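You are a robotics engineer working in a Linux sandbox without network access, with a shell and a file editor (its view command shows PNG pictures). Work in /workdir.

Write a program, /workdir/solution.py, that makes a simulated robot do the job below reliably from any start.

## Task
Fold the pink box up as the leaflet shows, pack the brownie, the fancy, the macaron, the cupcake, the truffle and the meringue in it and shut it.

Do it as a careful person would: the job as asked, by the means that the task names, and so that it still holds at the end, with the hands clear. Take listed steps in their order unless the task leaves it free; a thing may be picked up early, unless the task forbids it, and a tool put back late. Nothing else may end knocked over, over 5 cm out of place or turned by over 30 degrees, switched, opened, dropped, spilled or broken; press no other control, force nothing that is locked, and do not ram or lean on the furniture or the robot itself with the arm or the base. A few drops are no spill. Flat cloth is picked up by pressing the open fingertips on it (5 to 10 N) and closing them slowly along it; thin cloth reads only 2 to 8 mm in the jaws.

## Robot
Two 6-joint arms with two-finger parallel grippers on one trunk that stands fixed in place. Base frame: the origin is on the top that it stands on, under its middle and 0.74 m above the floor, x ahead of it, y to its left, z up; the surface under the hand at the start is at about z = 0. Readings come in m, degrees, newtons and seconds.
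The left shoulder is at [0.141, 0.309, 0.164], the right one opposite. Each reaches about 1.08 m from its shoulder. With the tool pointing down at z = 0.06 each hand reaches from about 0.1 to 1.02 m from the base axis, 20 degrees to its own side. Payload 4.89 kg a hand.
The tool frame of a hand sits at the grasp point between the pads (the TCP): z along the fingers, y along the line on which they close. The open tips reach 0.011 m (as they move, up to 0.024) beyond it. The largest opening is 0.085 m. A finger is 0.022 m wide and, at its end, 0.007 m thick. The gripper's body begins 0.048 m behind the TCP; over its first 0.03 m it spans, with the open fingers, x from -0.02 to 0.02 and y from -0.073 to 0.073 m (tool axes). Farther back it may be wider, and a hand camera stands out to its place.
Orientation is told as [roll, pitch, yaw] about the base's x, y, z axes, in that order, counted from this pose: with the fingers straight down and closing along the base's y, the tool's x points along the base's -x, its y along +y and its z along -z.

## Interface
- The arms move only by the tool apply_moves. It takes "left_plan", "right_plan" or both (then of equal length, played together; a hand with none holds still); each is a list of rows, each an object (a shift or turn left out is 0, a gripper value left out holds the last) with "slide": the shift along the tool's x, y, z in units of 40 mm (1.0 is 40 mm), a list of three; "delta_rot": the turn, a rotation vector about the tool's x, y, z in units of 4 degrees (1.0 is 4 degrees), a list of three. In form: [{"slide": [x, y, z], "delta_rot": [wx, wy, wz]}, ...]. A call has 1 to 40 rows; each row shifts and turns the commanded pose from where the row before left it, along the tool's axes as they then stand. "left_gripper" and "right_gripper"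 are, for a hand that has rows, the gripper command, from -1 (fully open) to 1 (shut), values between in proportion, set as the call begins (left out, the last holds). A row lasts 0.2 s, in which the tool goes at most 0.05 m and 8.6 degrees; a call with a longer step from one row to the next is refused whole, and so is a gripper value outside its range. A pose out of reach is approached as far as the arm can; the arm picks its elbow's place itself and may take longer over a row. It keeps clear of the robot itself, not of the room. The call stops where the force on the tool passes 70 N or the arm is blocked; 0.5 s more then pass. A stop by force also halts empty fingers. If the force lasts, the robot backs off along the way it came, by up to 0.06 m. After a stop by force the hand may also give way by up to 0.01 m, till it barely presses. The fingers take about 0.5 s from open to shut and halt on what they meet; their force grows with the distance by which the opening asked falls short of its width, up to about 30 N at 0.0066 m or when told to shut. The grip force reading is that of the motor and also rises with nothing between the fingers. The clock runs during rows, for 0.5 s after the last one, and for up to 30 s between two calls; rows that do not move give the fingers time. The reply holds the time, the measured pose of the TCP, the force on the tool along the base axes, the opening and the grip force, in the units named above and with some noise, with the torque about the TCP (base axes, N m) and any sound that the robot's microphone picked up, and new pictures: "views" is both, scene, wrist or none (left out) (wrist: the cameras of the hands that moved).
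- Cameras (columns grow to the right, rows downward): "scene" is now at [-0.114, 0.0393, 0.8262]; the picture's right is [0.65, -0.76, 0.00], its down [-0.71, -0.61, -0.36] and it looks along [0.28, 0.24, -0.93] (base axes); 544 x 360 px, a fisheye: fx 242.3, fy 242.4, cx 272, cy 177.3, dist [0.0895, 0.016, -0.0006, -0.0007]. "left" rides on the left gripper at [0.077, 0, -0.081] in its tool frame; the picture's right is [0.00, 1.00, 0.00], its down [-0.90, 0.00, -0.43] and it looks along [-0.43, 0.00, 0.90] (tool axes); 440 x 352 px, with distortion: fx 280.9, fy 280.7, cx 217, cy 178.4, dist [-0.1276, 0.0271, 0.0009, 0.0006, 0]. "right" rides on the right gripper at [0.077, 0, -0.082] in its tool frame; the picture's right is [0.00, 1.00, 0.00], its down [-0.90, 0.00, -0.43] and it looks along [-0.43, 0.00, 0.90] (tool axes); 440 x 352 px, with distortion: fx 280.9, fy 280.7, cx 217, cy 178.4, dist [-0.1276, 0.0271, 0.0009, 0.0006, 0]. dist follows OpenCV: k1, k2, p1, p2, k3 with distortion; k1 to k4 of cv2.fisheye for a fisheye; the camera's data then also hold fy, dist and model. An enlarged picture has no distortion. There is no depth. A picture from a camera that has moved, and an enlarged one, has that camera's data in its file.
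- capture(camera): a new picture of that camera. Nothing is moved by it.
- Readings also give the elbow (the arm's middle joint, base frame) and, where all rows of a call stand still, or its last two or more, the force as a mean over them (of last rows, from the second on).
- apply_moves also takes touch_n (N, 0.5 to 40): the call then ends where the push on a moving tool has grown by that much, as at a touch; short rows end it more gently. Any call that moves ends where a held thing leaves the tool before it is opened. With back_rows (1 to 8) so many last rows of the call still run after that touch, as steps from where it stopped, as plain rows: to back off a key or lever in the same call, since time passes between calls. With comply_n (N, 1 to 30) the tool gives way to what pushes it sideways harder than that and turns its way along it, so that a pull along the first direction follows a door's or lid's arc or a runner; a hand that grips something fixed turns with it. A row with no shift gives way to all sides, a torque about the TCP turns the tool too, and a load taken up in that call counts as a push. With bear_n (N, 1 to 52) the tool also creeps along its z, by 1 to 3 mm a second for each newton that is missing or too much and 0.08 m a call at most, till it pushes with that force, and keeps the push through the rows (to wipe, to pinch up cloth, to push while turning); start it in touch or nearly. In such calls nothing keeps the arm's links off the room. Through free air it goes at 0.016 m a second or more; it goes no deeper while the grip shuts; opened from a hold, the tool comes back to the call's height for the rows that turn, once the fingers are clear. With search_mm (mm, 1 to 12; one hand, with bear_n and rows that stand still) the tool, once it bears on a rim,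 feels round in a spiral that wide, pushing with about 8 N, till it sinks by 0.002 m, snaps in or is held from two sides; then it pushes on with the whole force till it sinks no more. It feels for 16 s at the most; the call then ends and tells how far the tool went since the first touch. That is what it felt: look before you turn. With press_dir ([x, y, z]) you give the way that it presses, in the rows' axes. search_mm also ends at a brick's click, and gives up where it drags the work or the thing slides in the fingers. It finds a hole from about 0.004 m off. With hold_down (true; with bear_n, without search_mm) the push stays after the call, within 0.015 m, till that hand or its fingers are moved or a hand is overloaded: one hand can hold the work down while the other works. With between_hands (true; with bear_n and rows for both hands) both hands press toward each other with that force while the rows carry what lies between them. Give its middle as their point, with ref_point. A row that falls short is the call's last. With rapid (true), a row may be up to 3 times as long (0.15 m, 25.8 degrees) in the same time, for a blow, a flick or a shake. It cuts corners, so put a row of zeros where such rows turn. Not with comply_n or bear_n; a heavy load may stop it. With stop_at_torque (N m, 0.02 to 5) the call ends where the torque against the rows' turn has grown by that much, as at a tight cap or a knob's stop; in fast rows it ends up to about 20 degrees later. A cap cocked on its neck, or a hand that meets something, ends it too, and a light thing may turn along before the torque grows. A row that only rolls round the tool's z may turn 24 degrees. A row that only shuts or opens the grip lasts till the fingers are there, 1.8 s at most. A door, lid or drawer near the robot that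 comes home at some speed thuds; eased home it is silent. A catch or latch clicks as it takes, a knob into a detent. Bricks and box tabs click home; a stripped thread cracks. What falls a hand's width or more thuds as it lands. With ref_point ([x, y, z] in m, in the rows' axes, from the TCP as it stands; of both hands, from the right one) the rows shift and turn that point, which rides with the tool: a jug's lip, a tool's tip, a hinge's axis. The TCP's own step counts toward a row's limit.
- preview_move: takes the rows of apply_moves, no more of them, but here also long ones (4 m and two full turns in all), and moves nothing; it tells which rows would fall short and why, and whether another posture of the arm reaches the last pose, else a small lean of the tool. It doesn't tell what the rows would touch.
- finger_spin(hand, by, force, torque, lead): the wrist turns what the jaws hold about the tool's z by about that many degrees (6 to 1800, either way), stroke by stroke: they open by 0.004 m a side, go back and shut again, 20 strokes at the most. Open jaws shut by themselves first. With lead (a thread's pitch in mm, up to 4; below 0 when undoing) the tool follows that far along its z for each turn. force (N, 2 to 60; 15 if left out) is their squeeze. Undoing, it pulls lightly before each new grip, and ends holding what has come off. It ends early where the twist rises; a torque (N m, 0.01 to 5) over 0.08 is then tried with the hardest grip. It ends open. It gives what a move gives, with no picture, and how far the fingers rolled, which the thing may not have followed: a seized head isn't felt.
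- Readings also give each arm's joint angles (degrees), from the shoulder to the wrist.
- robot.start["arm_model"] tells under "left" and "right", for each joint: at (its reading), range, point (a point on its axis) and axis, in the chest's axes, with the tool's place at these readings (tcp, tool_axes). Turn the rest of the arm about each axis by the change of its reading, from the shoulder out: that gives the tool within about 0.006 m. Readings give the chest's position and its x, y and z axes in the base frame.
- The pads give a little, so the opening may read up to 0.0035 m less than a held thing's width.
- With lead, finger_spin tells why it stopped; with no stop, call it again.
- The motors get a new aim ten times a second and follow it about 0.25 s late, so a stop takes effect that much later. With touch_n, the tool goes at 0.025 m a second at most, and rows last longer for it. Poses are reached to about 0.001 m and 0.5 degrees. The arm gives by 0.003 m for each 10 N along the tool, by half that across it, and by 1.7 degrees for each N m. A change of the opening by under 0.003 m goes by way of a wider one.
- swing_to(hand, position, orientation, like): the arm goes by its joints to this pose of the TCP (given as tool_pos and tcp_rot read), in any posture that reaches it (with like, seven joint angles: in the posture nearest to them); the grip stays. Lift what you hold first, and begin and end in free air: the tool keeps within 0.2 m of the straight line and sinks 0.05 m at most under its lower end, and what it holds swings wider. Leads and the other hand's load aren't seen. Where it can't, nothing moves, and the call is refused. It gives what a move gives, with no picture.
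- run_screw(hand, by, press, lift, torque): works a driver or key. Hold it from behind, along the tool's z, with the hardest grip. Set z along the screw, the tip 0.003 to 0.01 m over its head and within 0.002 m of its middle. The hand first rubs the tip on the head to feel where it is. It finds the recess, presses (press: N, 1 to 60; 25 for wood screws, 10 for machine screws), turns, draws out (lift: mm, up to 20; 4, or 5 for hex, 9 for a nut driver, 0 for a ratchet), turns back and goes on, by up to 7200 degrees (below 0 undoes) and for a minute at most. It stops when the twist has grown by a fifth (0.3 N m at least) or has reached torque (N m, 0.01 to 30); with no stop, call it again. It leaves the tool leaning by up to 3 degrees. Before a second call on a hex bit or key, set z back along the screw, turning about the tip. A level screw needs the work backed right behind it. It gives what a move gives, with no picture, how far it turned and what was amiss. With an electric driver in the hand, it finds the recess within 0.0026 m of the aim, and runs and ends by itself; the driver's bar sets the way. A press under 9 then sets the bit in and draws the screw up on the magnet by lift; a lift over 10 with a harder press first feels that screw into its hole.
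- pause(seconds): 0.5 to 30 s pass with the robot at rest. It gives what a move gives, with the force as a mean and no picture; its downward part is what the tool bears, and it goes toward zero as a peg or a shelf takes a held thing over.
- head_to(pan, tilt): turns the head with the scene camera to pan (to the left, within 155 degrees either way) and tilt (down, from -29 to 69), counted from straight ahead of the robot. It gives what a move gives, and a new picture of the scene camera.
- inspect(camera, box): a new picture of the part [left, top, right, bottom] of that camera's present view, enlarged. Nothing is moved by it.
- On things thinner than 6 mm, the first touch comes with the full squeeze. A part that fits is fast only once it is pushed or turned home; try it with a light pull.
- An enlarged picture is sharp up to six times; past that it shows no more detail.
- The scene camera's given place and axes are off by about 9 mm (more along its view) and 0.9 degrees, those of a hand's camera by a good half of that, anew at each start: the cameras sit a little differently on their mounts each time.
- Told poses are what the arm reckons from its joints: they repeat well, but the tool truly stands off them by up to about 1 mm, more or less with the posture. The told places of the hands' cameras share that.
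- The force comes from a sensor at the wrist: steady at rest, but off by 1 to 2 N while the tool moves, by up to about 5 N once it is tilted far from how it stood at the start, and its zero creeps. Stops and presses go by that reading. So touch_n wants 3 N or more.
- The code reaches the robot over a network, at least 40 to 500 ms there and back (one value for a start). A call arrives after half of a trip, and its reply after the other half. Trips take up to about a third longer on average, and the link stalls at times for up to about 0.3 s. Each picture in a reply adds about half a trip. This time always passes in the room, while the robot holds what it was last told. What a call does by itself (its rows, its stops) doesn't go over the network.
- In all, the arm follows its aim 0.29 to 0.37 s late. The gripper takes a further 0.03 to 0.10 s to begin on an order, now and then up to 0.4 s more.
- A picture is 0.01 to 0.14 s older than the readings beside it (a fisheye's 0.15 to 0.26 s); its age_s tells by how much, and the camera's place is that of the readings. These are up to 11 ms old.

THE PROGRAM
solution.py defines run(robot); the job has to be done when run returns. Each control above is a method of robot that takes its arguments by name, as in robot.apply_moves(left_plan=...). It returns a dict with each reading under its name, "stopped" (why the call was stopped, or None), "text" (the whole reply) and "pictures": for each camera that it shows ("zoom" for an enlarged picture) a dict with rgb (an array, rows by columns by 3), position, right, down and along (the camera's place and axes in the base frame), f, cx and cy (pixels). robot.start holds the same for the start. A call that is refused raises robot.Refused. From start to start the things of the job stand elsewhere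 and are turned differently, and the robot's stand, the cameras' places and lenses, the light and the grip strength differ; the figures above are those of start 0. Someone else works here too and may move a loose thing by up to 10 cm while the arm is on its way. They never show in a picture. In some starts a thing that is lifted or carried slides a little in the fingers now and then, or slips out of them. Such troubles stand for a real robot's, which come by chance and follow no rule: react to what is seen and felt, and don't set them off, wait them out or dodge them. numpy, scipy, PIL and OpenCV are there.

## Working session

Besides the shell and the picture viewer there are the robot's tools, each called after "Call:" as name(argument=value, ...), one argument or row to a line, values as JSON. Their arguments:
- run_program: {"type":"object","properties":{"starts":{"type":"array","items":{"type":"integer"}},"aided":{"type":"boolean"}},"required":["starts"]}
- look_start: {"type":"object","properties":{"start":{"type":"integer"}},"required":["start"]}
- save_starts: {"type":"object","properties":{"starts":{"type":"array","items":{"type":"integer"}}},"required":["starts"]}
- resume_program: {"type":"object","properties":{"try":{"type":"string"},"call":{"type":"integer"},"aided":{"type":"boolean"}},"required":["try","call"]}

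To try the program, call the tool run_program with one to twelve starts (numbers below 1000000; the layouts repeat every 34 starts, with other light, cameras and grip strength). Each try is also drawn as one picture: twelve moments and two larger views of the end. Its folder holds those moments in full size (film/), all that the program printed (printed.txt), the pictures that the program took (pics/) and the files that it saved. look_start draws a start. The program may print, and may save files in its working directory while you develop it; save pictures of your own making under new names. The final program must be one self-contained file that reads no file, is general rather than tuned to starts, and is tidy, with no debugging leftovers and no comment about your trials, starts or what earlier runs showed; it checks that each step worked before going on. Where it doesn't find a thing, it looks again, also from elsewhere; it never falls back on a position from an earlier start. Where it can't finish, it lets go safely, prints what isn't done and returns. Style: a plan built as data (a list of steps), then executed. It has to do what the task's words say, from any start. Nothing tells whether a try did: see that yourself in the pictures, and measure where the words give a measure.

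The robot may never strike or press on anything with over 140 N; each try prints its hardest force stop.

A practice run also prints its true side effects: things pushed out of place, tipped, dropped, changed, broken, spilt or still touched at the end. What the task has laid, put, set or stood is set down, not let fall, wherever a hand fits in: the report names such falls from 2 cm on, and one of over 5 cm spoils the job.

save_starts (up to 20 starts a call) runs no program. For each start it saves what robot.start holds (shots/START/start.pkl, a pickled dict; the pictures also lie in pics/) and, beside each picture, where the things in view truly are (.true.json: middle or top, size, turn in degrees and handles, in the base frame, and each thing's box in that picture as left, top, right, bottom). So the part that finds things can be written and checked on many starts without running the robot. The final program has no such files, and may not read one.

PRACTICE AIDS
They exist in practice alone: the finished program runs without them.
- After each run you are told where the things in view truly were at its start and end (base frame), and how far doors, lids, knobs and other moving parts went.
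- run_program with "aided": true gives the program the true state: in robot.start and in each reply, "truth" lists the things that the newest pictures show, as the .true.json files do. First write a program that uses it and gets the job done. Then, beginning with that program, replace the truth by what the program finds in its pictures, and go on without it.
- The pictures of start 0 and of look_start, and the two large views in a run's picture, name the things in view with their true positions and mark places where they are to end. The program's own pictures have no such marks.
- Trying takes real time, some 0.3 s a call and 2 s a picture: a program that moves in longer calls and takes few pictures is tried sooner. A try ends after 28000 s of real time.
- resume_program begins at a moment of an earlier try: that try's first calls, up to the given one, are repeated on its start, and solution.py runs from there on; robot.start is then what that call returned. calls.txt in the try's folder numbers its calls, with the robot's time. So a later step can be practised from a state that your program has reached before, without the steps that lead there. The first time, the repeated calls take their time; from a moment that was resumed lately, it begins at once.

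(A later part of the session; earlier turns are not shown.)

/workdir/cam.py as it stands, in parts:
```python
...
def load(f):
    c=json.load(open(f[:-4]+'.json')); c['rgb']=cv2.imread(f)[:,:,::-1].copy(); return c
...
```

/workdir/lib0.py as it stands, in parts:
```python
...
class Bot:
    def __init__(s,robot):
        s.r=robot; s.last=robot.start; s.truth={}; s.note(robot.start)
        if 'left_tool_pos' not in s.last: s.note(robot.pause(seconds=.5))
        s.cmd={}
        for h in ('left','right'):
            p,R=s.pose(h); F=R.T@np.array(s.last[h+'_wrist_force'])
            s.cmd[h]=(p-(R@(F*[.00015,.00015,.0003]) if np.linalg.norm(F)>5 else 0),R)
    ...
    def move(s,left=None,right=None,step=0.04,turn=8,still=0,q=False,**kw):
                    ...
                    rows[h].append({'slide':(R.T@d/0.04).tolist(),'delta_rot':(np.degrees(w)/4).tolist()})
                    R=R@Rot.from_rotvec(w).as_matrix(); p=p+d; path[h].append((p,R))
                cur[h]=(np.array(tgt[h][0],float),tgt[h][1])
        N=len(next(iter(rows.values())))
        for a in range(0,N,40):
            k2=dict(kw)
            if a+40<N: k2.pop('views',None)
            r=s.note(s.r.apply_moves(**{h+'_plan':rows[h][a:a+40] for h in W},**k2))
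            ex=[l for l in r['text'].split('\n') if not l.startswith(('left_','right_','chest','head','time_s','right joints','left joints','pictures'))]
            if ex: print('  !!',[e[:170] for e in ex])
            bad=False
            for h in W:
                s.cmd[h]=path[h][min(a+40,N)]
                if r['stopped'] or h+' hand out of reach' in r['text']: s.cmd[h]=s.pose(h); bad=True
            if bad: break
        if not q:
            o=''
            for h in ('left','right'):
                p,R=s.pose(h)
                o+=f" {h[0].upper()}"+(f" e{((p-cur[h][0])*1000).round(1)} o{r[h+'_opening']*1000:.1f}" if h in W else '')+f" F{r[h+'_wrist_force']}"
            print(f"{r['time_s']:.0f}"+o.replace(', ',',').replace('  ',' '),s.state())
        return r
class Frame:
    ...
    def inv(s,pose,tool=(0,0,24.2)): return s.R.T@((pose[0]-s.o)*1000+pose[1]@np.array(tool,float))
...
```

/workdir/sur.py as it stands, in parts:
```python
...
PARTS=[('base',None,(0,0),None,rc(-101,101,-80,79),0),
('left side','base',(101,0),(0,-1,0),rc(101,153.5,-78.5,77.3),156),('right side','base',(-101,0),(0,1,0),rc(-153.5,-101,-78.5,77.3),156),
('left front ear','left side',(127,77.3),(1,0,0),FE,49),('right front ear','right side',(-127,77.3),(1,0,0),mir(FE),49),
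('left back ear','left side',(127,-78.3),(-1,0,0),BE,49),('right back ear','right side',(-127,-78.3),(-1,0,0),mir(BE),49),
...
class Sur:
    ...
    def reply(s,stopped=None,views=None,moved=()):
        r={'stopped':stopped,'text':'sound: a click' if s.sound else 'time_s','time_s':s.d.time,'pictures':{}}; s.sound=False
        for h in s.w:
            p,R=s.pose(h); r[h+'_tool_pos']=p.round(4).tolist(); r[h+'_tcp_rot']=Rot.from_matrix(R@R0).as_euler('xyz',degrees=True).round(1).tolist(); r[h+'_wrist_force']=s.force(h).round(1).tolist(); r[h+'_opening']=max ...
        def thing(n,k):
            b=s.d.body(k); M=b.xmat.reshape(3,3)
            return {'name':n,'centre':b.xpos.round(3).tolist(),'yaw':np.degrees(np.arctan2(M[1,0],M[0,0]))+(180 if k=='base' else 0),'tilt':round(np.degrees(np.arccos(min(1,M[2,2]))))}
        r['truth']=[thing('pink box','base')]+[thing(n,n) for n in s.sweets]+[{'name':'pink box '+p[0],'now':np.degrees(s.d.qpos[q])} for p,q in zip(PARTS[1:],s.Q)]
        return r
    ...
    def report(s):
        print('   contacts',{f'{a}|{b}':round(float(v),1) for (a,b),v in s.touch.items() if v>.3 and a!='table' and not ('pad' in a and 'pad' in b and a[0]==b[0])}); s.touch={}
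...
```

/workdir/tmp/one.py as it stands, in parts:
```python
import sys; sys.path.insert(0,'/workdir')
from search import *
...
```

```bash
mkdir -p /workdir/src && cd /workdir && cat > src/a_geometry.py <<'E'
"""Folds the pink box, packs the six sweets in it and shuts it.

Lengths are in mm and angles in degrees. A pose is a 4 x 4 matrix. The box frame sits in the
middle of the box's floor, with X toward its left side and Y toward its front wall.
"""
from collections import namedtuple

import cv2
import numpy as np
from scipy.optimize import least_squares
from scipy.spatial.transform import Rotation


class Trouble(Exception):
    """A step cannot be done, or did not work."""


# ---------------------------------------------------------------- geometry

UP = np.array([0.0, 0.0, 1.0])
FINGERS_DOWN = np.diag([-1.0, 1.0, -1.0])


def sin(angle):
    return np.sin(np.radians(angle))


def cos(angle):
    return np.cos(np.radians(angle))


def atan2(y, x):
    return np.degrees(np.arctan2(y, x))


def dot(a, b):
    return np.einsum("...i,...i->...", a, b)


def norm(a):
    return np.linalg.norm(a, axis=-1)


def turn(axis, angle):
    return Rotation.from_rotvec(np.multiply(axis, np.radians(angle))).as_matrix()


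def frame(origin=(0, 0, 0), axes=np.eye(3)):
    pose = np.eye(4)
    pose[:3, :3], pose[:3, 3] = axes, origin
    return pose


def on_table(x, y, yaw):
    return frame((x, y, 0), turn(UP, yaw))


def carry(pose, points):
    return np.asarray(points, float) @ pose[:3, :3].T + pose[:3, 3]


def raised(pose, height):
    return frame(UP * height) @ pose


def hand_axes(yaw, lean=0, toward=0):
    """Fingers down and turned by yaw, with the wrist leaning over toward a direction."""
    return turn((-sin(toward), cos(toward), 0), lean) @ turn(UP, yaw) @ FINGERS_DOWN


def segment_gaps(a, b):
    """Distances between segments, given as (..., 2, 3) arrays."""
    u, v, r = a[..., 1, :] - a[..., 0, :], b[..., 1, :] - b[..., 0, :], a[..., 0, :] - b[..., 0, :]
    uu, vv, uv, ur, vr = dot(u, u), dot(v, v), dot(u, v), dot(u, r), dot(v, r)
    s = np.clip((uv * vr - ur * vv) / (uu * vv - uv * uv + 1e-3), 0, 1)
    t = np.clip((uv * s + vr) / vv, 0, 1)
    s = np.clip((uv * t - ur) / uu, 0, 1)
    return norm(r + s[..., None] * u - t[..., None] * v)


def capsule_gaps(a, radii_a, b, radii_b):
    """Free space between each capsule of a and each capsule of b."""
    return segment_gaps(a[..., :, None, :, :], b[..., None, :, :, :]) - radii_a[:, None] - radii_b


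# ---------------------------------------------------------------- the box

CARD = 1.6
Panel = namedtuple("Panel", "parent crease outward outline")


def oblong(x0, x1, y0, y1):
    return [(x0, y0), (x1, y0), (x1, y1), (x0, y1)]


def with_right_twins(panels):
    for name, p in list(panels.items()):
        if name.startswith("left"):
            crease, outward, *outline = [(-x, y) for x, y in [p.crease, p.outward] + p.outline[::-1]]
            panels[name.replace("left", "right")] = Panel(
                p.parent.replace("left", "right"), crease, outward, outline)
    return panels


PANELS = with_right_twins({
    "floor": Panel(None, None, None, oblong(-101, 101, -80, 79.3)),
    "front wall": Panel("floor", (0, 79.3), (0, 1), oblong(-101, 101, 79.3, 131.7)),
    "wall top": Panel("front wall", (0, 131.7), (0, 1), oblong(-99, 99, 131.7, 135.9)),
    "inner wall": Panel("wall top", (0, 135.9), (0, 1),
                        [(-99, 135.9), (99, 135.9), (96, 186), (-96, 186)]),
    "back wall": Panel("floor", (0, -80), (0, -1), oblong(-101, 101, -132, -80)),
    "lid": Panel("back wall", (0, -132), (0, -1), oblong(-97.5, 97.5, -284, -132)),
    "lid flap": Panel("lid", (0, -284), (0, -1), [(-93, -284), (-82, -328), (82, -328), (93, -284)]),
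    "left side": Panel("floor", (101, 0), (1, 0), oblong(101, 153.5, -78.3, 77.3)),
    "left front ear": Panel("left side", (127, 77.3), (0, 1),
                            [(103.5, 77.3), (152.5, 77.3), (152.5, 116), (142, 136), (103.5, 136)]),
    "left back ear": Panel("left side", (127, -78.3), (0, -1),
                           [(103.5, -78.3), (103.5, -137), (142, -137), (152.5, -118), (152.5, -78.3)]),
    "left lid wing": Panel("lid", (97.5, -224), (1, 0),
                           [(97.5, -138), (97.5, -279), (141.5, -263), (141.5, -186), (128, -159),
                            (116, -146), (105, -140)]),
})


def panel_poses(angles):
    """What carries each panel from the flat blank to its place, for these crease angles."""
    poses = {"floor": frame(UP * CARD / 2)}
    for name, p in PANELS.items():
        if p.parent:
            crease = np.array([*p.crease, 0])
            axes = turn((p.outward[1], -p.outward[0], 0), angles.get(name, 0))
            poses[name] = poses[p.parent] @ frame(crease - axes @ crease, axes)
    return poses


def box_outlines(place, angles):
    base = on_table(*place)
    return {name: carry(base @ pose, [(x, y, 0) for x, y in PANELS[name].outline])
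            for name, pose in panel_poses(angles).items()}


def box_edges(place, angles):
    return np.concatenate([np.stack([c, np.roll(c, -1, 0)], 1)
                           for c in box_outlines(place, angles).values()])


# ---------------------------------------------------------------- the robot's body

HANDS = ("left", "right")
OTHER = {"left": "right", "right": "left"}
MIRROR = {"left": np.array([1, -1, 1]), "right": np.array([1, 1, 1])}
ARM_FOOT = np.array([60, -420, 164])
JOINT_RANGE = np.array([[-170, 170], [-95, 112], [2, 164], [-66, 273], [8, 170], [-175, 175]])
WIDEST = 85
FINGERTIPS = np.array([11, 6.8])
# Capsules: base, shoulder, upper arm, elbow, forearm, three of the wrist, then those of the hand.
RADII = np.array([75, 84, 55, 78, 42, 40, 40, 40, 40, 22, 24, 24, 15, 15, 11, 11])
MAST = np.array([[(0, 0, -10), (0, 0, 40)], [(-60, 0, 90), (45, 0, 90)], [(0, 0, 100), (-100, 0, 850)]])
MAST_RADII = np.array([52, 30, 20])


def tip_reach(width):
    """How far the fingertips stand out beyond the TCP at this opening."""
    return np.sqrt(57.5 ** 2 - (width / 2 - 5.65) ** 2) - 33


def tip_pose(point, axes, width=0):
    return frame(np.asarray(point, float) - axes[:, 2] * tip_reach(width), axes)


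def tip_extent(axes, direction):
    """How far the shut fingertips reach from their middle in a direction."""
    return np.abs(np.asarray(direction) @ axes[:, :2]) @ FINGERTIPS


def hand_capsules(width):
    tip = tip_reach(width)
    body = [[(0, 0, -180), (0, 0, -115)], [(0, -20, -70), (0, 20, -70)],
            [(-38, 0, -110), (-38, 0, -95)], [(82, -5, -100), (82, 5, -100)]]
    links = [[(0, s * (width / 2 + 22), tip - 54), (0, s * (51 + width * 0.12), -65 - width / 4)]
             for s in (1, -1)]
    fingers = [[(0, s * (width / 2 + 4), tip - 9), (0, s * (width / 2 + 7), tip - 50)] for s in (1, -1)]
    return np.array(body + links + fingers)


def arm_joints(hand, poses):
    """The six joint angles for each pose of the TCP."""
    x, z, p = (np.asarray(poses)[..., :3, i] * MIRROR[hand] for i in (0, 2, 3))
    wrist = p - 242 * z - ARM_FOOT
    reach = np.sqrt(np.maximum(norm(wrist[..., :2]) ** 2 - 134 ** 2, 0))
    pan = atan2(wrist[..., 1], wrist[..., 0]) - atan2(134, reach)
    ahead = np.stack([cos(pan), sin(pan), 0 * pan], -1)
    pitch = atan2(-dot(z, ahead), -z[..., 2])
    swing = np.degrees(np.arccos(np.clip(dot(z, np.cross(UP, ahead)), -1, 1)))
    link = ahead * cos(pitch)[..., None] - UP * sin(pitch)[..., None]
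    u, v = dot(wrist - 100 * link, ahead), (wrist - 100 * link)[..., 2]
    elbow = np.degrees(np.arccos(np.clip((u * u + v * v - 425 ** 2 - 392 ** 2) / (2 * 425 * 392), -1, 1)))
    lift = atan2(u, v) - atan2(392 * sin(elbow), 425 + 392 * cos(elbow))
    roll = atan2(dot(x, np.cross(link, z)), -dot(x, link))
    return np.stack([np.where(reach > 85, pan, 180), lift, elbow, lift + elbow - pitch, swing, roll], -1)


def arm_shape(hand, joints, width):
    """The poses of the TCP (n, 4, 4) and the arm's capsules (n, 16, 2, 3) for rows of joint angles."""
    pan, lift, elbow, bend, swing, roll = np.atleast_2d(joints).T[..., None]
    ahead = np.hstack([cos(pan), sin(pan), 0 * pan])
    side = np.cross(UP, ahead)
    pitch = lift + elbow - bend
    upper = 425 * (ahead * sin(lift) + UP * cos(lift))
    w1 = upper + 392 * (ahead * sin(lift + elbow) + UP * cos(lift + elbow)) + 7 * side
    link = ahead * cos(pitch) - UP * sin(pitch)
    w2 = w1 + 127 * side
    w3 = w2 + 100 * link
    z = side * cos(swing) - sin(swing) * (ahead * sin(pitch) + UP * cos(pitch))
    x = np.cross(link, z) * sin(roll) - link * cos(roll)
    ends = [(0 * z - 100 * UP, 0 * z + 20 * UP), (38 * side, 158 * side),
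            (138 * side, 138 * side + 0.94 * upper), (upper + 27 * side, upper + 147 * side),
            (upper + 7 * side, w1), (w1 - 20 * side, w1 + 120 * side),
            (w2 - 10 * link, w3 + 10 * link), (w3 - 20 * z, w3 + 60 * z)]
    mirror = MIRROR[hand]
    arm = (np.transpose(ends, (2, 0, 1, 3)) + ARM_FOOT) * mirror
    x, z, p = x * mirror, z * mirror, (w3 + 242 * z + ARM_FOOT) * mirror
    poses = np.tile(np.eye(4), (len(p), 1, 1))
    poses[:, :3] = np.stack([x, np.cross(z, x), z, p], -1)
    gripper = p[:, None, None] + np.einsum("nij,cej->ncei", poses[:, :3, :3], hand_capsules(width))
    return poses, np.concatenate([arm, gripper], 1)


def body_clearance(joints, capsules):
    """Free space of one arm to the mast, to its own base and to its joint stops."""
    own = capsule_gaps(capsules[:, 5:], RADII[5:], capsules[:, :5], RADII[:5])
    own[:, :3, 4] = np.inf
    mast = capsule_gaps(capsules[:, 2:], RADII[2:], MAST, MAST_RADII)
    stops = np.minimum(joints - JOINT_RANGE[:, 0], JOINT_RANGE[:, 1] - joints).min(-1)
    return np.minimum(np.minimum(own.min((1, 2)), mast.min((1, 2))), 4 * (stops - 2))


E
cat > src/b_motion.py <<'E'
# ---------------------------------------------------------------- moving the arms

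FAST, SLOW = 48, 12  # mm in a row of 0.2 s
ROW_TURN = 8.4
WALL_X = 640
LEAFLET_SIZE = np.array([193, 420, 270])
LEAFLET_SLOPE = 33


class Arms:
    """Moves the hands, and keeps them clear of the robot and of what is known to stand around."""

    def __init__(self, robot):
        self.robot = robot
        self.reply = robot.start
        self.aim = {h: self.pose(h) for h in HANDS}
        self.width = {h: self.opening(h) for h in HANDS}
        self.leaflet = None  # x, y and yaw of the middle of its front foot
        self.edges = np.zeros((0, 2, 3))
        self.random = np.random.default_rng(0)

    def pose(self, hand):
        axes = Rotation.from_euler("xyz", self.reply[hand + "_tcp_rot"], degrees=True).as_matrix()
        return frame(np.multiply(self.reply[hand + "_tool_pos"], 1000), axes @ FINGERS_DOWN)

    def opening(self, hand):
        return 1000 * self.reply[hand + "_opening"]

    def force(self, hand):
        return np.array(self.reply[hand + "_wrist_force"])

    def move(self, paths, widths=None, **options):
        """Runs hands together along lists of (pose, pace). A repeated pose is a row of rest."""
        poses = {h: [self.aim[h]] for h in paths}
        for i in range(max(map(len, paths.values()))):
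            steps, count = {}, 1
            for h, path in paths.items():
                goal, pace = path[min(i, len(path) - 1)]
                at = poses[h][-1]
                shift = goal[:3, 3] - at[:3, 3]
                twist = Rotation.from_matrix(at[:3, :3].T @ goal[:3, :3]).as_rotvec(degrees=True)
                steps[h] = at, shift, twist
                count = max(count, int(np.ceil(max(norm(shift) / pace, norm(twist) / ROW_TURN) - 1e-6)))
            for h, (at, shift, twist) in steps.items():
                poses[h] += [frame(at[:3, 3] + shift * t, at[:3, :3] @ turn(twist, t))
                             for t in np.arange(1, count + 1) / count]
        for h, width in (widths or {}).items():
            options[h + "_gripper"] = float(np.clip(1 - 2 * width / WIDEST, -1, 1))
            self.width[h] = width
        heard = ""
        for first in range(0, max(map(len, poses.values())) - 1, 40):
            part = {h: poses[h][first:first + 41] for h in paths}
            for h, ps in part.items():
                options[h + "_plan"] = [
                    {"slide": (step[:3, 3] / 40).tolist(),
                     "delta_rot": (Rotation.from_matrix(step[:3, :3]).as_rotvec(degrees=True) / 4).tolist()}
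                    for step in np.linalg.inv(ps[:-1]) @ ps[1:]]
            self.reply = self.robot.apply_moves(**options)
            heard += self.reply["text"]
            cut = self.reply["stopped"] or any(norm(self.pose(h)[:3, 3] - part[h][-1][:3, 3]) > 25 for h in paths)
            self.aim.update({h: self.pose(h) if cut else part[h][-1] for h in paths})
            if cut and "touch_n" not in options:
                raise Trouble(f"a move was cut short: {self.reply['stopped'] or 'out of reach'}")
            if cut:
                break
        return heard

    def room(self, hand, joints, width):
        """Free space of one arm to the fixed things for rows of joint angles, and its capsules."""
        capsules = arm_shape(hand, joints, width)[1]
        ends, radii = capsules[:, 5:], RADII[5:, None]
        gaps = WALL_X - ends[..., 0] - radii
        if self.leaflet is not None:
            x, y, z = np.moveaxis(carry(np.linalg.inv(on_table(*self.leaflet)), ends), -1, 0)
            depth, length, height = LEAFLET_SIZE
            outside = np.maximum.reduce([z * sin(LEAFLET_SLOPE) - x * cos(LEAFLET_SLOPE), x - depth,
                                         np.abs(y) - length / 2, z - height])
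            gaps = np.minimum(gaps, outside - radii)
        return np.minimum(gaps.min((1, 2)), body_clearance(joints, capsules)), capsules

    def clearances(self, joints, widths):
        """Free space of both arms, for rows of twelve joint angles: one column for each kind."""
        columns, shapes = [], []
        for h, part in zip(HANDS, np.split(np.atleast_2d(joints), 2, 1)):
            gaps, capsules = self.room(h, part, widths[h])
            shapes.append(capsules)
            columns += [gaps, (capsules[:, 5:, :, 2] - RADII[5:, None]).min((1, 2)) - 50,
                        capsule_gaps(capsules[:, 5:], RADII[5:], self.edges, 0).min((1, 2), initial=99)]
        return np.stack(columns + [capsule_gaps(shapes[0], RADII, shapes[1], RADII).min((1, 2))], 1)

    def joints(self, poses):
        return np.concatenate([arm_joints(h, poses.get(h, self.aim[h])) for h in HANDS])

    def route(self, start, goal, widths, moving):
        """Joint angles that lead from start to goal through free space: two random trees that meet."""
        need = np.minimum(self.clearances([start, goal], widths).min(0) - 2, 20)

        def reach(a, b):
            line = np.linspace(a, b, int(np.abs(b - a).max() / 2.5) + 2)
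            blocked = (self.clearances(line, widths) < need).any(1)
            return line[max(blocked.argmax() - 2, 0)] if blocked.any() else b

        if reach(start, goal) is goal:
            return [start, goal]
        spread = np.tile([20, 14, 18, 25, 18, 45], 2) * np.repeat([h in moving for h in HANDS], 6)
        trees = [[[start]], [[goal]]]
        for attempt in range(1500):
            target = start + (goal - start) * np.repeat(self.random.random(2), 6)
            target = target + spread * self.random.normal(size=12) * self.random.uniform(0.2, 1.5)
            for tree in trees[::1 if attempt % 2 else -1]:
                branch = min(tree, key=lambda b: norm(b[-1] - target))
                target = reach(branch[-1], target)
                tree.append(branch + [target])
            if trees[0][-1][-1] is trees[1][-1][-1]:
                break
        else:
            raise Trouble("no free way for the arms")
        way = trees[0][-1] + trees[1][-1][-2::-1]
        for share in (1, 0.5, 1, 0.3, 1):
            for i in range(len(way) - 2, 0, -1):
                point = way[i] + share * ((way[i - 1] + way[i + 1]) / 2 - way[i])
                if reach(way[i - 1], point) is point and reach(way[i + 1], point) is point:
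                    way[i:i + 1] = [] if share == 1 else [point]
        return way

    def travel(self, goals, widths=None, then=None, **options):
        """Takes hands through the air to poses, and on along the paths in then."""
        planned = {**self.width, **(widths or {})}
        start, goal = self.joints({}), self.joints(goals)
        if self.clearances(goal, planned)[0, [0, 3, 6]].min() < -6:
            raise Trouble("no room for the hand")
        way = self.route(start, goal, planned, goals)
        line = np.concatenate([np.linspace(a, b, int(np.abs(b - a).max() * 4) + 2) for a, b in zip(way, way[1:])])
        poses = {h: arm_shape(h, part, 0)[0] for h, part in zip(HANDS, np.split(line, 2, 1)) if h in goals}
        cost = 0
        for p in poses.values():
            steps = np.linalg.inv(p[:-1]) @ p[1:]
            twist = np.degrees(Rotation.from_matrix(steps[:, :3, :3]).magnitude())
            cost = np.maximum(cost, np.maximum(norm(steps[:, :3, 3]) / FAST, twist / ROW_TURN))
        cost = np.append(0, np.cumsum(cost))
        picks = [0]
        while cost[-1] - cost[picks[-1]] > 1:
            picks.append(np.searchsorted(cost, cost[picks[-1]] + 1) - 1)
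        paths = {h: [(p, FAST) for p in [*poses[h][picks[1:]], goals[h]]] + (then or {}).get(h, []) for h in goals}
        return self.move(paths, widths, **options)


E
cat > src/c_paths.py <<'E'
# ---------------------------------------------------------------- fingertip paths, in the box frame


def crease_plane(name, along, axes):
    """A panel's length, and the pose that has the fingertip's near face s beyond its crease, z up."""
    panel = PANELS[name]
    out = np.array([*panel.outward, 0.0])
    length = (np.subtract(panel.outline, panel.crease) @ panel.outward).max()
    origin = np.array([*panel.crease, 0]) + np.abs(np.cross(UP, out)) * along
    origin = origin + out * tip_extent(axes, out) + UP * tip_extent(axes, UP)
    return length, lambda s, z: tip_pose(origin + out * s + UP * z, axes)


def lift_path(name, along, axes):
    """Rubs a flat panel's edge up off the table, then goes under it again and takes it to 55 degrees."""
    length, at = crease_plane(name, along, axes)
    r = length - 2.5
    path = [(at(length + 6, 75), FAST), (at(length + 6, 12), 32), (at(length + 6, -1.2), 7),
            (at(r, -1.2), 4.5), (at(r, -1.2), SLOW)]
    path += [(at(r * cos(a), r * sin(a)), SLOW) for a in range(5, 46, 5)]
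    path += [(at(length + 6, 30), SLOW), (at(length + 6, 0), SLOW), (at(r, 0), 4.5)]
    return path + [(at(r * cos(a), r * sin(a) - min(a / 3, 6)), SLOW) for a in range(10, 56, 9)]


def fold_path(name, along, axes, bend):
    """Lifts a flat panel and bends it over so far that it springs back to about upright."""
    length, at = crease_plane(name, along, axes)
    r = 0.68 * length
    path = [(at(r * cos(a) + CARD / 2 * sin(a), r * sin(a) + CARD / 2 * (1 - cos(a))), SLOW)
            for a in np.linspace(72, bend, 7)]
    return lift_path(name, along, axes) + path + [path[-1], (at(-10, length), 16), (at(0, 85), FAST)]


def ear_path(name, axes, bend):
    """Sweeps an ear round its upright crease."""
    panel = PANELS[name]
    mirror = np.array([np.sign(panel.crease[0]), panel.outward[1], 1])

    def at(angle, height):
        behind = np.array([cos(angle), sin(angle), 0]) * mirror
        x = np.interp(angle, [0, 90], [119, 104])
        point = np.array([x - 34 * sin(angle), 78 + 34 * cos(angle), height]) * mirror
        return tip_pose(point + behind * tip_extent(axes, behind) + UP * tip_extent(axes, UP), axes)

    sweep = [(at(a, np.interp(a, [30, 100], [28, 17])), 14) for a in np.linspace(-18, bend, 10)]
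    return [(at(-18, 80), FAST), (at(-18, 28), 26)] + sweep + [sweep[-1], (at(bend - 35, 30), 16), (at(75, 85), 28)]


E
cat > dev.py <<'E'
# ---- dev helpers (truth printing)
np.set_printoptions(precision=1,suppress=True,linewidth=200)
class Spy:
    def __init__(s,robot,quiet=False):
        s.r=robot; s.start=robot.start; s.Refused=robot.Refused; s.T={}; s.seen=[]; s.quiet=quiet
        if 'left_tool_pos' not in s.start: s.start=robot.pause(seconds=.5)
        s.note(s.start)
    def note(s,r):
        if r.get('truth'): s.seen=[t['name'] for t in r['truth']]
        for t in r.get('truth') or []: s.T[t['name']]=t
        return r
    def place(s):
        x=s.T['pink box']; return np.array([x['centre'][0]*1000,x['centre'][1]*1000,x['yaw']%360-180])
    def angles(s): return {k[9:]:t['now'] for k,t in s.T.items() if 'now' in t and k.startswith('pink box')}
    def state(s):
        if 'pink box' not in s.T: return ''
        ab=lambda k:''.join(w[0] for w in k[9:].split())
        return ('' if 'pink box' in s.seen else '?')+f"B{s.place()} t{s.T['pink box']['tilt']} "+' '.join(f"{ab(k)}={s.T[k]['now']:.0f}" for k in s.seen if 'now' in s.T[k] and abs(s.T[k]['now'])>0.5)
    def show(s,r,k):
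        if s.quiet: return
        ex=[l for l in r['text'].split('\n') if not l.startswith(('left_','right_','chest','head','time_s','right joints','left joints','pictures'))]
        if ex: print('  !!',[e[:150] for e in ex])
        o=''.join(f" {h[0].upper()}{len(k[h+'_plan']) if h+'_plan' in k else ''} o{r[h+'_opening']*1000:.0f} F{[round(f) for f in r[h+'_wrist_force']]}" for h in ('left','right'))
        print(' '.join((f"{r['time_s']:.0f}"+o.replace(', ',',')+' '+s.state()).split()))
    def apply_moves(s,**k):
        r=s.note(s.r.apply_moves(**k)); s.show(r,k); return r
    def pause(s,**k):
        r=s.note(s.r.pause(**k)); s.show(r,k); return r
    def __getattr__(s,n):
        f=getattr(s.r,n); return lambda **k:s.note(f(**k))
E
cat > load.py <<'E'
import sys,glob,time,pickle,itertools; sys.path.insert(0,'/workdir')
for _f in sorted(glob.glob('/workdir/src/*.py'))+['/workdir/dev.py']: exec(compile(open(_f).read(),_f,'exec'))
E
cat > tmp/s3.py <<'E'
import sys; sys.path.insert(0,'/workdir')
from load import *; import sur
q=np.array([30,10,100,80,70,40.]); 
for h in HANDS: print(arm_joints(h,arm_shape(h,q,0)[0]))
def hold(A,x,y,ax): 
    p=tip_pose((x,y,CARD+tip_extent(ax,UP)-3.6),ax); A.move({'right':[(raised(A.aim['right'],80),FAST),(raised(p,80),FAST),(p,20)]},{'right':0})
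for yaw in (0,45,90,135):
    S=sur.Sur((0,0,0),left=(.2,0,.2),right=(-.1,0,.1)); R=Spy(S,True); A=Arms(R)
    hold(A,-50,0,hand_axes(0,30,180)); R.quiet=False
    A.move({'left':fold_path('left side',0,hand_axes(yaw+180),141)},{'left':0}); S.filming=1
    R.quiet=True; hold(A,-50,-40,hand_axes(0,30,225)); R.quiet=False
    A.move({'left':ear_path('left front ear',hand_axes(yaw+180),135)},{'left':0})
    S.report()
E
python3 tmp/s3.py
```

```text
[[ 30.  10. 100.  80.  70.  40.]]
[[ 30.  10. 100.  80.  70.  40.]]
12 L40 o0 F[0,0,0] R o0 F[1,0,10] B[-5. -0. 0.5] t0 ls=10
17 L24 o0 F[0,0,0] R o0 F[0,0,10] B[-5. -0. 0.5] t0 ls=10
25 L24 o0 F[0,0,0] R o0 F[0,0,10] B[-5. -0. 0.5] t0 ls=10
   contacts {'base|right pad1': 4.5, 'base|right pad-1': 10.0, 'left side|left pad1': 2.5, 'left side|left pad-1': 2.4}
12 L40 o0 F[7,0,2] R o0 F[0,0,10] B[-1. -0. -0.] t0 ls=18
16 L19 o0 F[0,0,0] R o0 F[0,0,10] B[-25. -4. 2.] t0 ls=48
24 L23 o0 F[0,0,0] R o0 F[0,-2,10] B[-24. -6. 0.8] t0 ls=48 lfe=79
   contacts {'base|right pad1': 3.0, 'base|right pad-1': 12.6, 'left side|left pad-1': 8.8, 'left side|left plate-1': 7.9, 'left plate-1|left front ear': 3.5, 'left pad-1|left front ear': 1.9, 'left plate1|left front ear': 6.0, 'left pad1|left front ear': 2.1}
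12 L40 o0 F[1,0,-1] R o0 F[-1,0,10] B[-6. -1. 0.2] t0 ls=58
15 L13 o0 F[0,0,0] R o0 F[0,0,10] B[-18. -3. 0.9] t0 ls=25
22 L21 o0 F[0,0,0] R o0 F[0,0,10] B[-18. -3. 0.9] t0 ls=25
   contacts {'base|right pad1': 2.7, 'base|right pad-1': 10.0, 'left side|left pad-1': 4.9, 'left side|left plate-1': 8.0}
12 L40 o0 F[2,0,-1] R o0 F[-2,0,10] B[-1. 0. 0.1] t0 ls=106
14 L8 o0 F[0,0,0] R o0 F[-1,0,10] B[-1. 0. 0.1] t0 ls=70
22 L24 o0 F[0,0,0] R o0 F[0,-2,10] B[-17. -15. 1.4] t0 ls=69 lfe=71
   contacts {'base|right pad1': 2.6, 'base|right pad-1': 17.5, 'left side|left pad-1': 8.9, 'left side|left plate-1': 8.9, 'left plate-1|left front ear': 28.5, 'front wall|left front ear': 28.3, 'back wall|left back ear': 15.8, 'left pad1|left front ear': 3.3, 'left knuckle-1|left front ear': 0.4}
```

```bash
cd /workdir && python3 - <<'E'
import json
for t in json.load(open('shots/3/pics/000_scene.true.json')) if False else []: pass
import glob; print(glob.glob('shots/3/*')+glob.glob('shots/3/pics/*'))
f=[x for x in glob.glob('shots/3/**/*scene*true.json',recursive=True)][0]
d=json.load(open(f))
for t in (d if isinstance(d,list) else d['things']):
    if t['name'] in('leaflet','pink box','brownie','pink box lid','pink box front wall','plug'): print(t)
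E
python3 - <<'E'
import re
s=open('/workdir/src/c_paths.py').read()
a=s.index('def lift_path'); b=s.index('def ear_path')
s=s[:a]+'''def lift_strokes(name, along, axes):
    """Rubs a flat panel's edge up off the table, then goes under it again and takes it to 55 degrees."""
    length, at = crease_plane(name, along, axes)
    r = length - 2.5
    first = [(at(length + 6, 75), FAST), (at(length + 6, 12), 32), (at(length + 6, -1.2), 7),
             (at(r, -1.2), 4.5), (at(r, -1.2), SLOW)]
    first += [(at(r * cos(a), r * sin(a)), SLOW) for a in range(5, 46, 5)]
    first += [(at(length + 6, 30), SLOW), (at(length + 6, 0), SLOW)]
    second = [(at(r, 0), 4.5)] + [(at(r * cos(a), r * sin(a) - min(a / 3, 6)), SLOW) for a in range(10, 56, 9)]
    return [first, second]


def fold_strokes(name, along, axes, bend):
    """Lifts a flat panel and bends it over so far that it springs back to about upright."""
    length, at = crease_plane(name, along, axes)
    r = 0.68 * length
    first, second = lift_strokes(name, along, axes)
    second += [(at(r * cos(a) + CARD / 2 * sin(a), r * sin(a) + CARD / 2 * (1 - cos(a))), SLOW)
               for a in np.linspace(72, bend, 7)]
    return [first, second, [(at(-10, length), 16), (at(0, 85), FAST)]]


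'''+s[b:].replace('def ear_path','def ear_strokes').replace("return [(at(-18, 80), FAST), (at(-18, 28), 26)] + sweep + [sweep[-1], (at(bend - 35, 30), 16), (at(75, 85), 28)]","return [[(at(-18, 80), FAST), (at(-18, 28), 26)] + sweep, [(at(bend - 35, 30), 16), (at(75, 85), 28)]]")
open('/workdir/src/c_paths.py','w').write(s)
E
ls runs/016_start3/pics
```

```text
['shots/3/start.pkl', 'shots/3/pics', 'shots/3/pics/000_scene.png', 'shots/3/pics/000_left.json', 'shots/3/pics/000_left.png', 'shots/3/pics/000_scene.json', 'shots/3/pics/000_scene.true.json', 'shots/3/pics/000_right.true.json', 'shots/3/pics/000_right.png', 'shots/3/pics/000_left.true.json', 'shots/3/pics/000_right.json']
{'name': 'pink box', 'centre': [0.152, -0.25, 0.001], 'size': [0.202, 0.159, 0.002], 'yaw': 178.0, 'tilt': 0, 'foot_top_z': [0.0, 0.002], 'box': [350, 239, 416, 311]}
{'name': 'brownie', 'centre': [0.348, 0.095, 0.011], 'size': [0.046, 0.034, 0.022], 'yaw': -62.0, 'tilt': 0, 'foot_top_z': [0.0, 0.022], 'box': [316, 181, 329, 191]}
{'name': 'leaflet', 'centre': [0.443, -0.281, 0.133], 'size': [0.42, 0.193, 0.265], 'yaw': -104.0, 'tilt': 0, 'foot_top_z': [0.0, 0.265], 'box': [359, 128, 502, 275]}
{'name': 'plug', 'centre': [0.25, 0.34, 0.014], 'size': [0.068, 0.068, 0.027], 'yaw': -168.0, 'tilt': 0, 'foot_top_z': [0.0, 0.027], 'handles': [[0.25, 0.34, 0.023]], 'box': [246, 170, 263, 183]}
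023_right.json
023_right.png
036_right.json
036_right.png
```

```bash
cd /workdir && cat > opt.py <<'E'
from load import *
class _R: start={h+k:v for h in HANDS for k,v in (('_tcp_rot',[0,0,0]),('_tool_pos',[.4,0,.3]),('_opening',0))}
A=Arms(_R); A.leaflet=(280,-180,0)
def leaflet_of(t):
    th=t['yaw']+90; return (t['centre'][0]*1000-96.5*cos(th),t['centre'][1]*1000-96.5*sin(th),th)
def hold_pose(x,y,ax,press=0): return tip_pose((x,y,CARD+tip_extent(ax,UP)-press),ax)
def shapes(h,place,P,w=0):
    return A.room(h,arm_joints(h,on_table(*place)@np.array(P)),w)
def keys(strokes,n=7):
    P=np.array([p for s in strokes for p,_ in s]); c=P[:,:3,3]-P[:,:3,2]*150; pick=[0]
    while len(pick)<n: pick.append(np.min(norm(c[:,None]-c[pick]),1).argmax())
    return P[pick]
HO=[(y,l,t) for l in (0,15,30,45) for t in (range(0,360,30) if l else [0]) for y in (range(0,360,45) if l<40 else (t,t+180))]
def holders(holds,states):
    E=np.concatenate([box_edges((0,0,0),a) for a in states]); E=E[E[:,:,2].max(1)>10]
    H=[(p,o) for p in holds for o in HO]; P=np.array([hold_pose(*p,hand_axes(*o)) for p,o in H])
    C=P[:,None,None,:3,3]+np.einsum('nij,cej->ncei',P[:,:3,:3],hand_capsules(0))
    ok=capsule_gaps(C,RADII[8:],E,0).min((1,2),initial=99)>8
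    return [h for h,o in zip(H,ok) if o],P[ok]
def best(place,F,H,hands=HANDS,nf=14,nh=30,cap=30,w=0):
    """F: list of (label,penalty,keyposes); H: from holders"""
    res=(-99,); rng=np.random.default_rng(0)
    for f in hands:
        n=len(F[0][2]); gf,CF=shapes(f,place,np.concatenate([o[2] for o in F]),w); gf=gf.reshape(-1,n).min(1); CF=CF.reshape(-1,n,16,2,3)
        fi=np.nonzero(gf>0)[0]
        if not len(fi): continue
        gh,CH=shapes(OTHER[f],place,H[1]); hi=np.nonzero(gh>0)[0]
        if not len(hi): continue
        pf=np.array([o[1] for o in F]); ph=np.array([o[1][1]*.06 for o in H[0]])
        def ev(fi,hi):
            G=capsule_gaps(CF[fi][:,None,:,1:14],RADII[1:14],CH[hi][None,:,None,1:14],RADII[1:14]).min((2,3,4)); G=np.minimum(G,np.minimum(gf[fi,None],gh[None,hi]))
            sc=np.minimum(G,cap)-pf[fi,None]-ph[None,hi]; i,j=np.unravel_index(sc.argmax(),sc.shape); return sc[i,j],G[i,j],fi[i],hi[j]
        r=ev(rng.permutation(fi)[:nf],rng.permutation(hi)[:nh])
        for k in range(2): r=ev(np.array([r[2]]),hi); r=ev(fi,np.array([r[3]]))
        if r[0]>res[0]: res=(round(r[0],1),round(r[1],1),f,F[r[2]][0],*H[0][r[3]])
    return res
def fold_opts(name,alongs,faces=(0,180),sides=(0,-15,15,-30,30)):
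    a0=atan2(*PANELS[name].outward[::-1]); F=[]
    for al in alongs:
        for y in faces:
            for s in sides:
                o=(int(a0+y)%360,abs(s),int(a0+90*np.sign(s))%360 if s else 0); F.append(((al,o),abs(s)*.25+abs(al)*.02,keys(fold_strokes(name,al,hand_axes(*o),141 if 'side' in name else 172),5)))
    return F
def ear_opts(name,yaws=range(0,360,45),leans=(0,12,24)):
    return [((y,l,t),l*.3,keys(ear_strokes(name,hand_axes(y,l,t),135),6)) for y in yaws for l in leans for t in (range(0,360,45) if l else [0])]
E
cat > tmp/o1.py <<'E'
import sys; sys.path.insert(0,'/workdir')
from opt import *
A.leaflet=leaflet_of({'centre':[.443,-.281],'yaw':-104}); pl=(189,-40,-4.2); print(A.leaflet)
t=time.time()
print(best(pl,fold_opts('left side',[0],(90,270),[0]),holders([(-50,0),(-20,0)],[{}])),time.time()-t)
S={'left side':70}
for e,hs in (('left front ear',[(-40,-40),(0,-50),(-40,20),(30,-110)]),('left back ear',[(-40,40),(0,50),(30,110)])): print(best(pl,ear_opts(e,leans=[0]),holders(hs,[S])))
print(best(pl,fold_opts('left lid wing',[0,20],sides=(0,15,-15)),holders([(-50,-200),(-50,-160),(-70,-150),(0,-110)],[S])))
E
python3 tmp/o1.py
```

```text
(np.float64(349.3664624143663), np.float64(-257.65453707463206), -14)
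(np.float64(25.0), np.float64(27.7), 'right', (0, (90, 0, 0)), (-20, 0), (90, 45, 90)) 0.17790842056274414
(np.float64(30.0), np.float64(31.6), 'left', (90, 0, 0), (-40, -40), (45, 0, 0))
(np.float64(30.0), np.float64(33.0), 'right', (0, 0, 0), (-40, 40), (225, 0, 0))
(np.float64(6.8), np.float64(7.2), 'right', (20, (0, 0, 0)), (0, -110), (0, 0, 0))
```

```bash
cd /workdir && cat > exp_common.py <<'E'
def hold_pose(x,y,ax,press=0): return tip_pose((x,y,CARD+tip_extent(ax,UP)-press),ax)
def begin(A,R,f,strokes,hold,hax,w=0):
    place=R.place(); B=on_table(*place); h=OTHER[f]; A.edges=box_edges(place,R.angles())
    S=[[(B@p,v) for p,v in s] for s in strokes]; hp=B@hold_pose(*hold,hand_axes(*hax),4)
    A.travel({f:S[0][0][0],h:raised(hp,70)},{f:w,h:0},then={h:[(raised(hp,15),30),(hp,8)]},views='scene')
    return S
def end(A,f): A.move({OTHER[f]:[(raised(A.aim[OTHER[f]],70),35)]})
E
cat > e2.py <<'E'
def run(robot):
    R=Spy(robot); A=Arms(R); A.leaflet=(349,-258,-14); R.capture(camera='scene')
    f='right'; S=begin(A,R,f,fold_strokes('left side',0,hand_axes(90),141),(-20,0),(90,45,90))
    A.move({f:S[0]}); A.move({f:S[1][:7]}); A.move({f:S[1][7:]}); R.pause(seconds=25); A.move({f:S[2]}); end(A,f)
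    f='left'; S=begin(A,R,f,ear_strokes('left front ear',hand_axes(90),125),(-40,-40),(45,0,0))
    A.move({f:S[0][:7]}); A.move({f:S[0][7:]},views='wrist'); A.move({f:S[1]},views='scene'); end(A,f)
    f='right'; S=begin(A,R,f,ear_strokes('left back ear',hand_axes(0),145),(-40,40),(225,0,0))
    A.move({f:S[0][:7]}); A.move({f:S[0][7:]}); A.move({f:S[1]}); end(A,f)
    f='right'; S=begin(A,R,f,fold_strokes('left lid wing',20,hand_axes(0),176),(0,-110),(0,0,0))
    A.move({f:S[0]},views='both'); A.move({f:S[1][:7]}); A.move({f:S[1][7:]}); A.move({f:S[2]}); end(A,f)
E
cat src/*.py dev.py exp_common.py e2.py > solution.py
```

```text
(no output)
```

Call:
resume_program(
  try="runs/010_start3",
  call=13,
  aided=true,
)

```text
start 3: the program ran to its end; ended at 121 s after 24 calls; force stops 0; side effects: none; picture: runs/019_start3/film.png
truly, at the start (base frame, m): pink box middle [0.152, -0.25, 0.001], turned 178.0 degrees; brownie middle [0.348, 0.095, 0.011], turned -62.0 degrees; pink box inside top [0.152, -0.251, 0.002], turned 178.0 degrees; fancy middle [0.019, 0.157, 0.012], turned -146.0 degrees; macaron middle [0.381, 0.004, 0.012], turned 34.0 degrees; cupcake middle [0.42, 0.401, 0.018], turned -161.0 degrees; meringue middle [0.462, 0.159, 0.016], turned -152.0 degrees; leaflet middle [0.443, -0.281, 0.133], turned -104.0 degrees; plug middle [0.25, 0.34, 0.014], turned -168.0 degrees; pink box left front ear middle [0.283, -0.149, 0.001], turned to -0.0 degrees (shut 90.0, open 0.0); pink box left side middle [0.279, -0.255, 0.001], turned to 0.0 degrees (shut 90.0, open 0.0)
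truly, at the end (base frame, m): pink box middle [0.192, -0.04, 0.001], turned 173.0 degrees; brownie middle [0.355, 0.101, 0.011], turned -56.0 degrees; pink box inside top [0.192, -0.041, 0.002], turned 173.0 degrees; fancy middle [0.019, 0.157, 0.012], turned -146.0 degrees; macaron middle [0.381, 0.004, 0.012], turned 34.0 degrees; truffle middle [0.148, 0.302, 0.013], turned -97.0 degrees; meringue middle [0.462, 0.159, 0.016], turned -152.0 degrees; pink box back wall middle [0.179, -0.145, 0.001], turned to -0.0 degrees (shut 90.0, open 0.0); pink box left lid wing middle [0.284, -0.264, 0.001], turned to 0.2 degrees (shut 90.0, open 0.0); pink box lid middle [0.167, -0.246, 0.001], turned to 0.0 degrees (shut 90.0, open 0.0); pink box left back ear middle [0.305, -0.159, 0.001], turned to 0.1 degrees (shut 90.0, open 0.0); leaflet middle [0.443, -0.281, 0.133], turned -104.0 degrees; pink box right back ear middle [0.053, -0.129, 0.001], turned to 0.1 degrees (shut 90.0, open 0.0); pink box right lid wing middle [0.05, -0.236, 0.001], turned to 0.1 degrees (shut 90.0, open 0.0); pink box left side middle [0.318, -0.055, 0.001], turned to 0.0 degrees (shut 90.0, open 0.0); pink box lid flap middle [0.156, -0.343, 0.001], turned to 0.0 degrees (shut 90.0, open 0.0)
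truly, parts that move: pink box left front ear turns from 90 (shut) to 0 (open) degrees: -0 at the start, -0 to 0.2 on the way, 0.2 at the end; pink box left side turns from 90 (shut) to 0 (open) degrees: 0 at the start, 0 to 0.1 on the way, 0 at the end; pink box left lid wing turns from 90 (shut) to 0 (open) degrees: 0.1 at the start, 0 to 0.2 on the way, 0.2 at the end; pink box left back ear turns from 90 (shut) to 0 (open) degrees: 0 at the start, 0 to 0.1 on the way, 0.1 at the end; pink box back wall turns from 90 (shut) to 0 (open) degrees: 0 at the start, 0 to 0.1 on the way, -0 at the end; pink box lid turns from 90 (shut) to 0 (open) degrees: 0 at the start, 0 to 0 on the way, 0 at the end; pink box lid flap turns from 90 (shut) to 0 (open) degrees: 0 at the start, 0 to 0 on the way, 0 at the end; pink box right lid wing turns from 90 (shut) to 0 (open) degrees: 0.1 at the start, 0.1 to 0.1 on the way, 0.1 at the end
34 L16 o0 F[-2,0,9] R16 o0 F[0,0,0] B[189. -40. -4.] t0
40 L o0 F[1,0,9] R22 o0 F[0,0,1] B[189. -40. -4.] t0
42 L o0 F[1,0,9] R8 o0 F[1,0,0] B[189. -40. -4.] t0
44 L o0 F[1,0,9] R8 o0 F[0,0,0] B[189. -40. -4.] t0
70 L o0 F[1,0,9] R o0 F[0,0,0] B[189. -40. -4.] t0
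72 L o0 F[0,0,9] R4 o0 F[0,0,0] B[189. -40. -4.] t0
74 L2 o0 F[1,0,0] R o0 F[0,0,0] B[189. -40. -4.] t0
80 L24 o0 F[-1,-1,-1] R24 o0 F[-1,-2,10] B[189. -40. -4.] t0
83 L8 o0 F[-1,0,-1] R o0 F[-1,-2,9] B[190. -40. -4.] t0
85 L5 o0 F[0,-1,0] R o0 F[-1,-2,9] B[190. -40. -4.] t0
87 L5 o0 F[0,-1,-1] R o0 F[-1,-2,9] B[190. -40. -4.] t0
88 L o0 F[0,-1,-1] R2 o0 F[-1,0,0] B[190. -40. -4.] t0
96 L32 o0 F[-2,3,9] R32 o0 F[0,0,-1] B[190. -40. -4.] t0
98 L o0 F[-1,2,9] R10 o0 F[0,0,0] B[190. -40. -4.] t0
101 L o0 F[-2,2,8] R7 o0 F[0,0,0] B[190. -40. -4.] t0
102 L o0 F[-1,2,9] R5 o0 F[0,0,0] B[190. -40. -4.] t0
104 L2 o0 F[0,-1,-1] R o0 F[0,0,-1] B[190. -40. -4.] t0
108 L21 o0 F[-1,2,7] R21 o0 F[0,0,0] B[190. -40. -4.] t0
114 L o0 F[-2,0,7] R22 o0 F[0,0,0] B[192. -40. -7.] t0
116 L o0 F[-2,0,7] R8 o0 F[0,0,0] B[192. -40. -7.] t0
119 L o0 F[-2,0,6] R8 o0 F[0,0,0] B[192. -40. -7.] t0
120 L o0 F[-2,1,7] R4 o0 F[0,0,-1] B[192. -40. -7.] t0
121 L2 o0 F[0,-1,-1] R o0 F[0,0,-1] B[192. -40. -7.] t0
```

```bash
cd /workdir && cat runs/016_start3/printed.txt | head -8; cat runs/015_start3/printed.txt | head; cat runs/013_start3/printed.txt | head -12; cat > e2.py <<'E'
def run(robot):
    R=Spy(robot); A=Arms(R); f='right'; B=on_table(189,-40,-4.2)
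    for yaw in (90,0):
        L,at=crease_plane('left side',0,hand_axes(yaw)); P=lambda s,z:B@at(s,z)
        A.move({f:[(P(L+6,20),30),(P(L+6,-1.2),7)]})
        for d in (0,1.5,3,4.5):
            A.move({f:[(P(L-d,-1.2),7)]*3}); print('    ',yaw,d,A.force(f),A.force('left'),(A.pose(f)-A.aim[f])[:3,3],A.reply['right_moment'],A.reply['right_opening'],A.reply['right_tcp_rot'])
        A.move({f:[(P(L+6,0),7),(P(L+6,20),30)]})
E
cat src/*.py dev.py exp_common.py e2.py > solution.py
```

```text
38 L F[-1.0,0.6,11.0] R e[-0.2 0.3 0.8] o0.0 F[-0.1,0.4,1.4] B[0.189, -0.04, 0.001] -4 t0 
44 L F[-2.0,0.1,11.0] R e[-0.1 -0.2 -0.2] o0.0 F[1.9,-0.6,-0.4] B[0.189, -0.04, 0.001] -4 t0 ls=43
47 L F[-1.6,-0.3,11.1] R e[ 0.3 -0.1 0.6] o0.0 F[2.7,0.6,0.2] B[0.189, -0.04, 0.001] -4 t0 ls=126
49 L F[-1.9,0.2,11.2] R e[-0.1 -0.2 -0.3] o0.0 F[-0.2,0.2,-0.3] B[0.189, -0.04, 0.001] -4 t0 ls=63
52 L F[-1.6,0.1,10.9] R e[ 1.1 -0.3 0.9] o0.0 F[6.4,0.0,2.8] B[0.189, -0.04, 0.001] -4 t0 ls=144 lbe=-10 lfe=-10
54 L F[-1.2,0.5,10.5] R e[-0.6 -0. -0.2] o0.0 F[-0.3,-0.2,0.0] B[0.189, -0.04, 0.001] -4 t0 ls=73
56 L F[-1.5,0.7,10.5] R e[ 2.3 -0.3 4.7] o0.0 F[7.5,-3.4,14.5] B[0.189, -0.04, 0.001] -4 t0 ls=152 lbe=-29 lfe=-29
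59 L F[-1.2,0.2,11.0] R e[-0.8 -0.5 -0.2] o0.0 F[-0.1,0.2,-0.1] B[0.189, -0.04, 0.001] -4 t0 ls=79 lbe=-15 lfe=-15
38 L F[-1.0,0.6,11.0] R e[-0.2 0.3 0.8] o0.0 F[-0.1,0.4,1.4] B[0.189, -0.04, 0.001] -4 t0 
43 L F[-2.0,0.4,11.6] R e[-0.8 0.4 0.4] o0.0 F[-0.4,-0.1,1.1] B[0.189, -0.04, 0.001] -4 t0 ls=20
46 L F[-1.9,-0.1,11.2] R e[-0.8 -0.5 0.6] o0.0 F[0.4,0.2,-0.1] B[0.189, -0.04, 0.001] -4 t0 ls=20
48 L F[-1.8,-0.3,11.3] R e[-0.5 -0.5 0.2] o0.0 F[-0.5,0.3,-0.4] B[0.189, -0.04, 0.001] -4 t0 ls=20
51 L F[-1.2,0.1,11.3] R e[-0.1 0.1 0.3] o0.0 F[0.4,0.3,0.1] B[0.189, -0.04, 0.001] -4 t0 ls=20
53 L F[-1.7,0.3,11.0] R e[-0.7 -0.7 0.5] o0.0 F[-0.2,-0.1,-0.4] B[0.189, -0.04, 0.001] -4 t0 ls=20
56 L F[-1.2,0.5,11.5] R e[-0.2 -0.  0.3] o0.0 F[0.7,0.3,0.1] B[0.189, -0.04, 0.001] -4 t0 ls=20
58 L F[-1.1,0.6,11.0] R e[-0.7 -0.5 -0.2] o0.0 F[0.1,-0.1,0.0] B[0.189, -0.04, 0.001] -4 t0 ls=20
61 L F[-1.3,0.3,10.8] R e[ 0.9 -0.5 6.1] o0.0 F[0.0,-3.8,19.2] B[0.189, -0.04, 0.001] -4 t0 ls=20
64 L F[-1.3,0.3,11.2] R e[-0.4 -0.6 -0.3] o0.0 F[0.0,0.0,0.1] B[0.189, -0.04, 0.001] -4 t0 ls=20
36 L e[-0.3 0.7 0.4] o0.0 F[0.4,-0.1,0.1] R e[-0.2 0.2 0.1] o0.0 F[-0.2,0.3,0.4] B[0.189, -0.04, 0.001] -4 t0 
38 L e[0. 0.9 4. ] o0.0 F[-0.7,0.4,11.3] R e[-0.2 -0.  0.6] o0.0 F[0.0,-0.3,0.2] B[0.189, -0.04, 0.001] -4 t0 
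40 L F[-0.9,0.5,11.0] R e[1. 0. 0.6] o0.0 F[4.9,-0.4,-0.1] B[0.189, -0.04, 0.001] -4 t0 
41 L F[-0.9,0.5,11.1] R e[ 1.3 -0.  0.1] o0.0 F[4.2,-0.8,-0.6] B[0.189, -0.04, 0.001] -4 t0 ls=4
43 L F[-1.0,0.1,11.5] R e[ 0.9 -0.4 0.6] o0.0 F[4.2,-0.8,-1.6] B[0.189, -0.04, 0.001] -4 t0 ls=10
45 L F[-2.3,-0.5,11.0] R e[ 0.9 -0.3 0.3] o0.0 F[5.3,-1.8,-1.1] B[0.189, -0.04, 0.001] -4 t0 ls=18
47 L F[-1.9,-0.6,11.2] R e[-0.2 -0.2 0.2] o0.0 F[0.8,0.4,-0.5] B[0.189, -0.04, 0.001] -4 t0 ls=4
49 L F[-1.7,-0.4,11.2] R e[ 0.1 -0.3 0.7] o0.0 F[0.1,0.0,-0.9] B[0.189, -0.04, 0.001] -4 t0 ls=4
52 L F[-1.6,-0.5,11.2] R e[ 0.1 -0.3 0.3] o0.0 F[-0.3,0.3,-0.1] B[0.189, -0.04, 0.001] -4 t0 ls=4
56 L F[-1.6,-0.4,10.9] R e[ 0.1 -0.3 0.3] o0.0 F[-0.3,0.0,-0.1] B[0.189, -0.04, 0.001] -4 t0 ls=4
58 L F[-1.7,-0.3,10.9] R e[-0.1 -0.2 0.4] o0.0 F[0.1,0.3,0.1] B[0.189, -0.04, 0.001] -4 t0 ls=4
```

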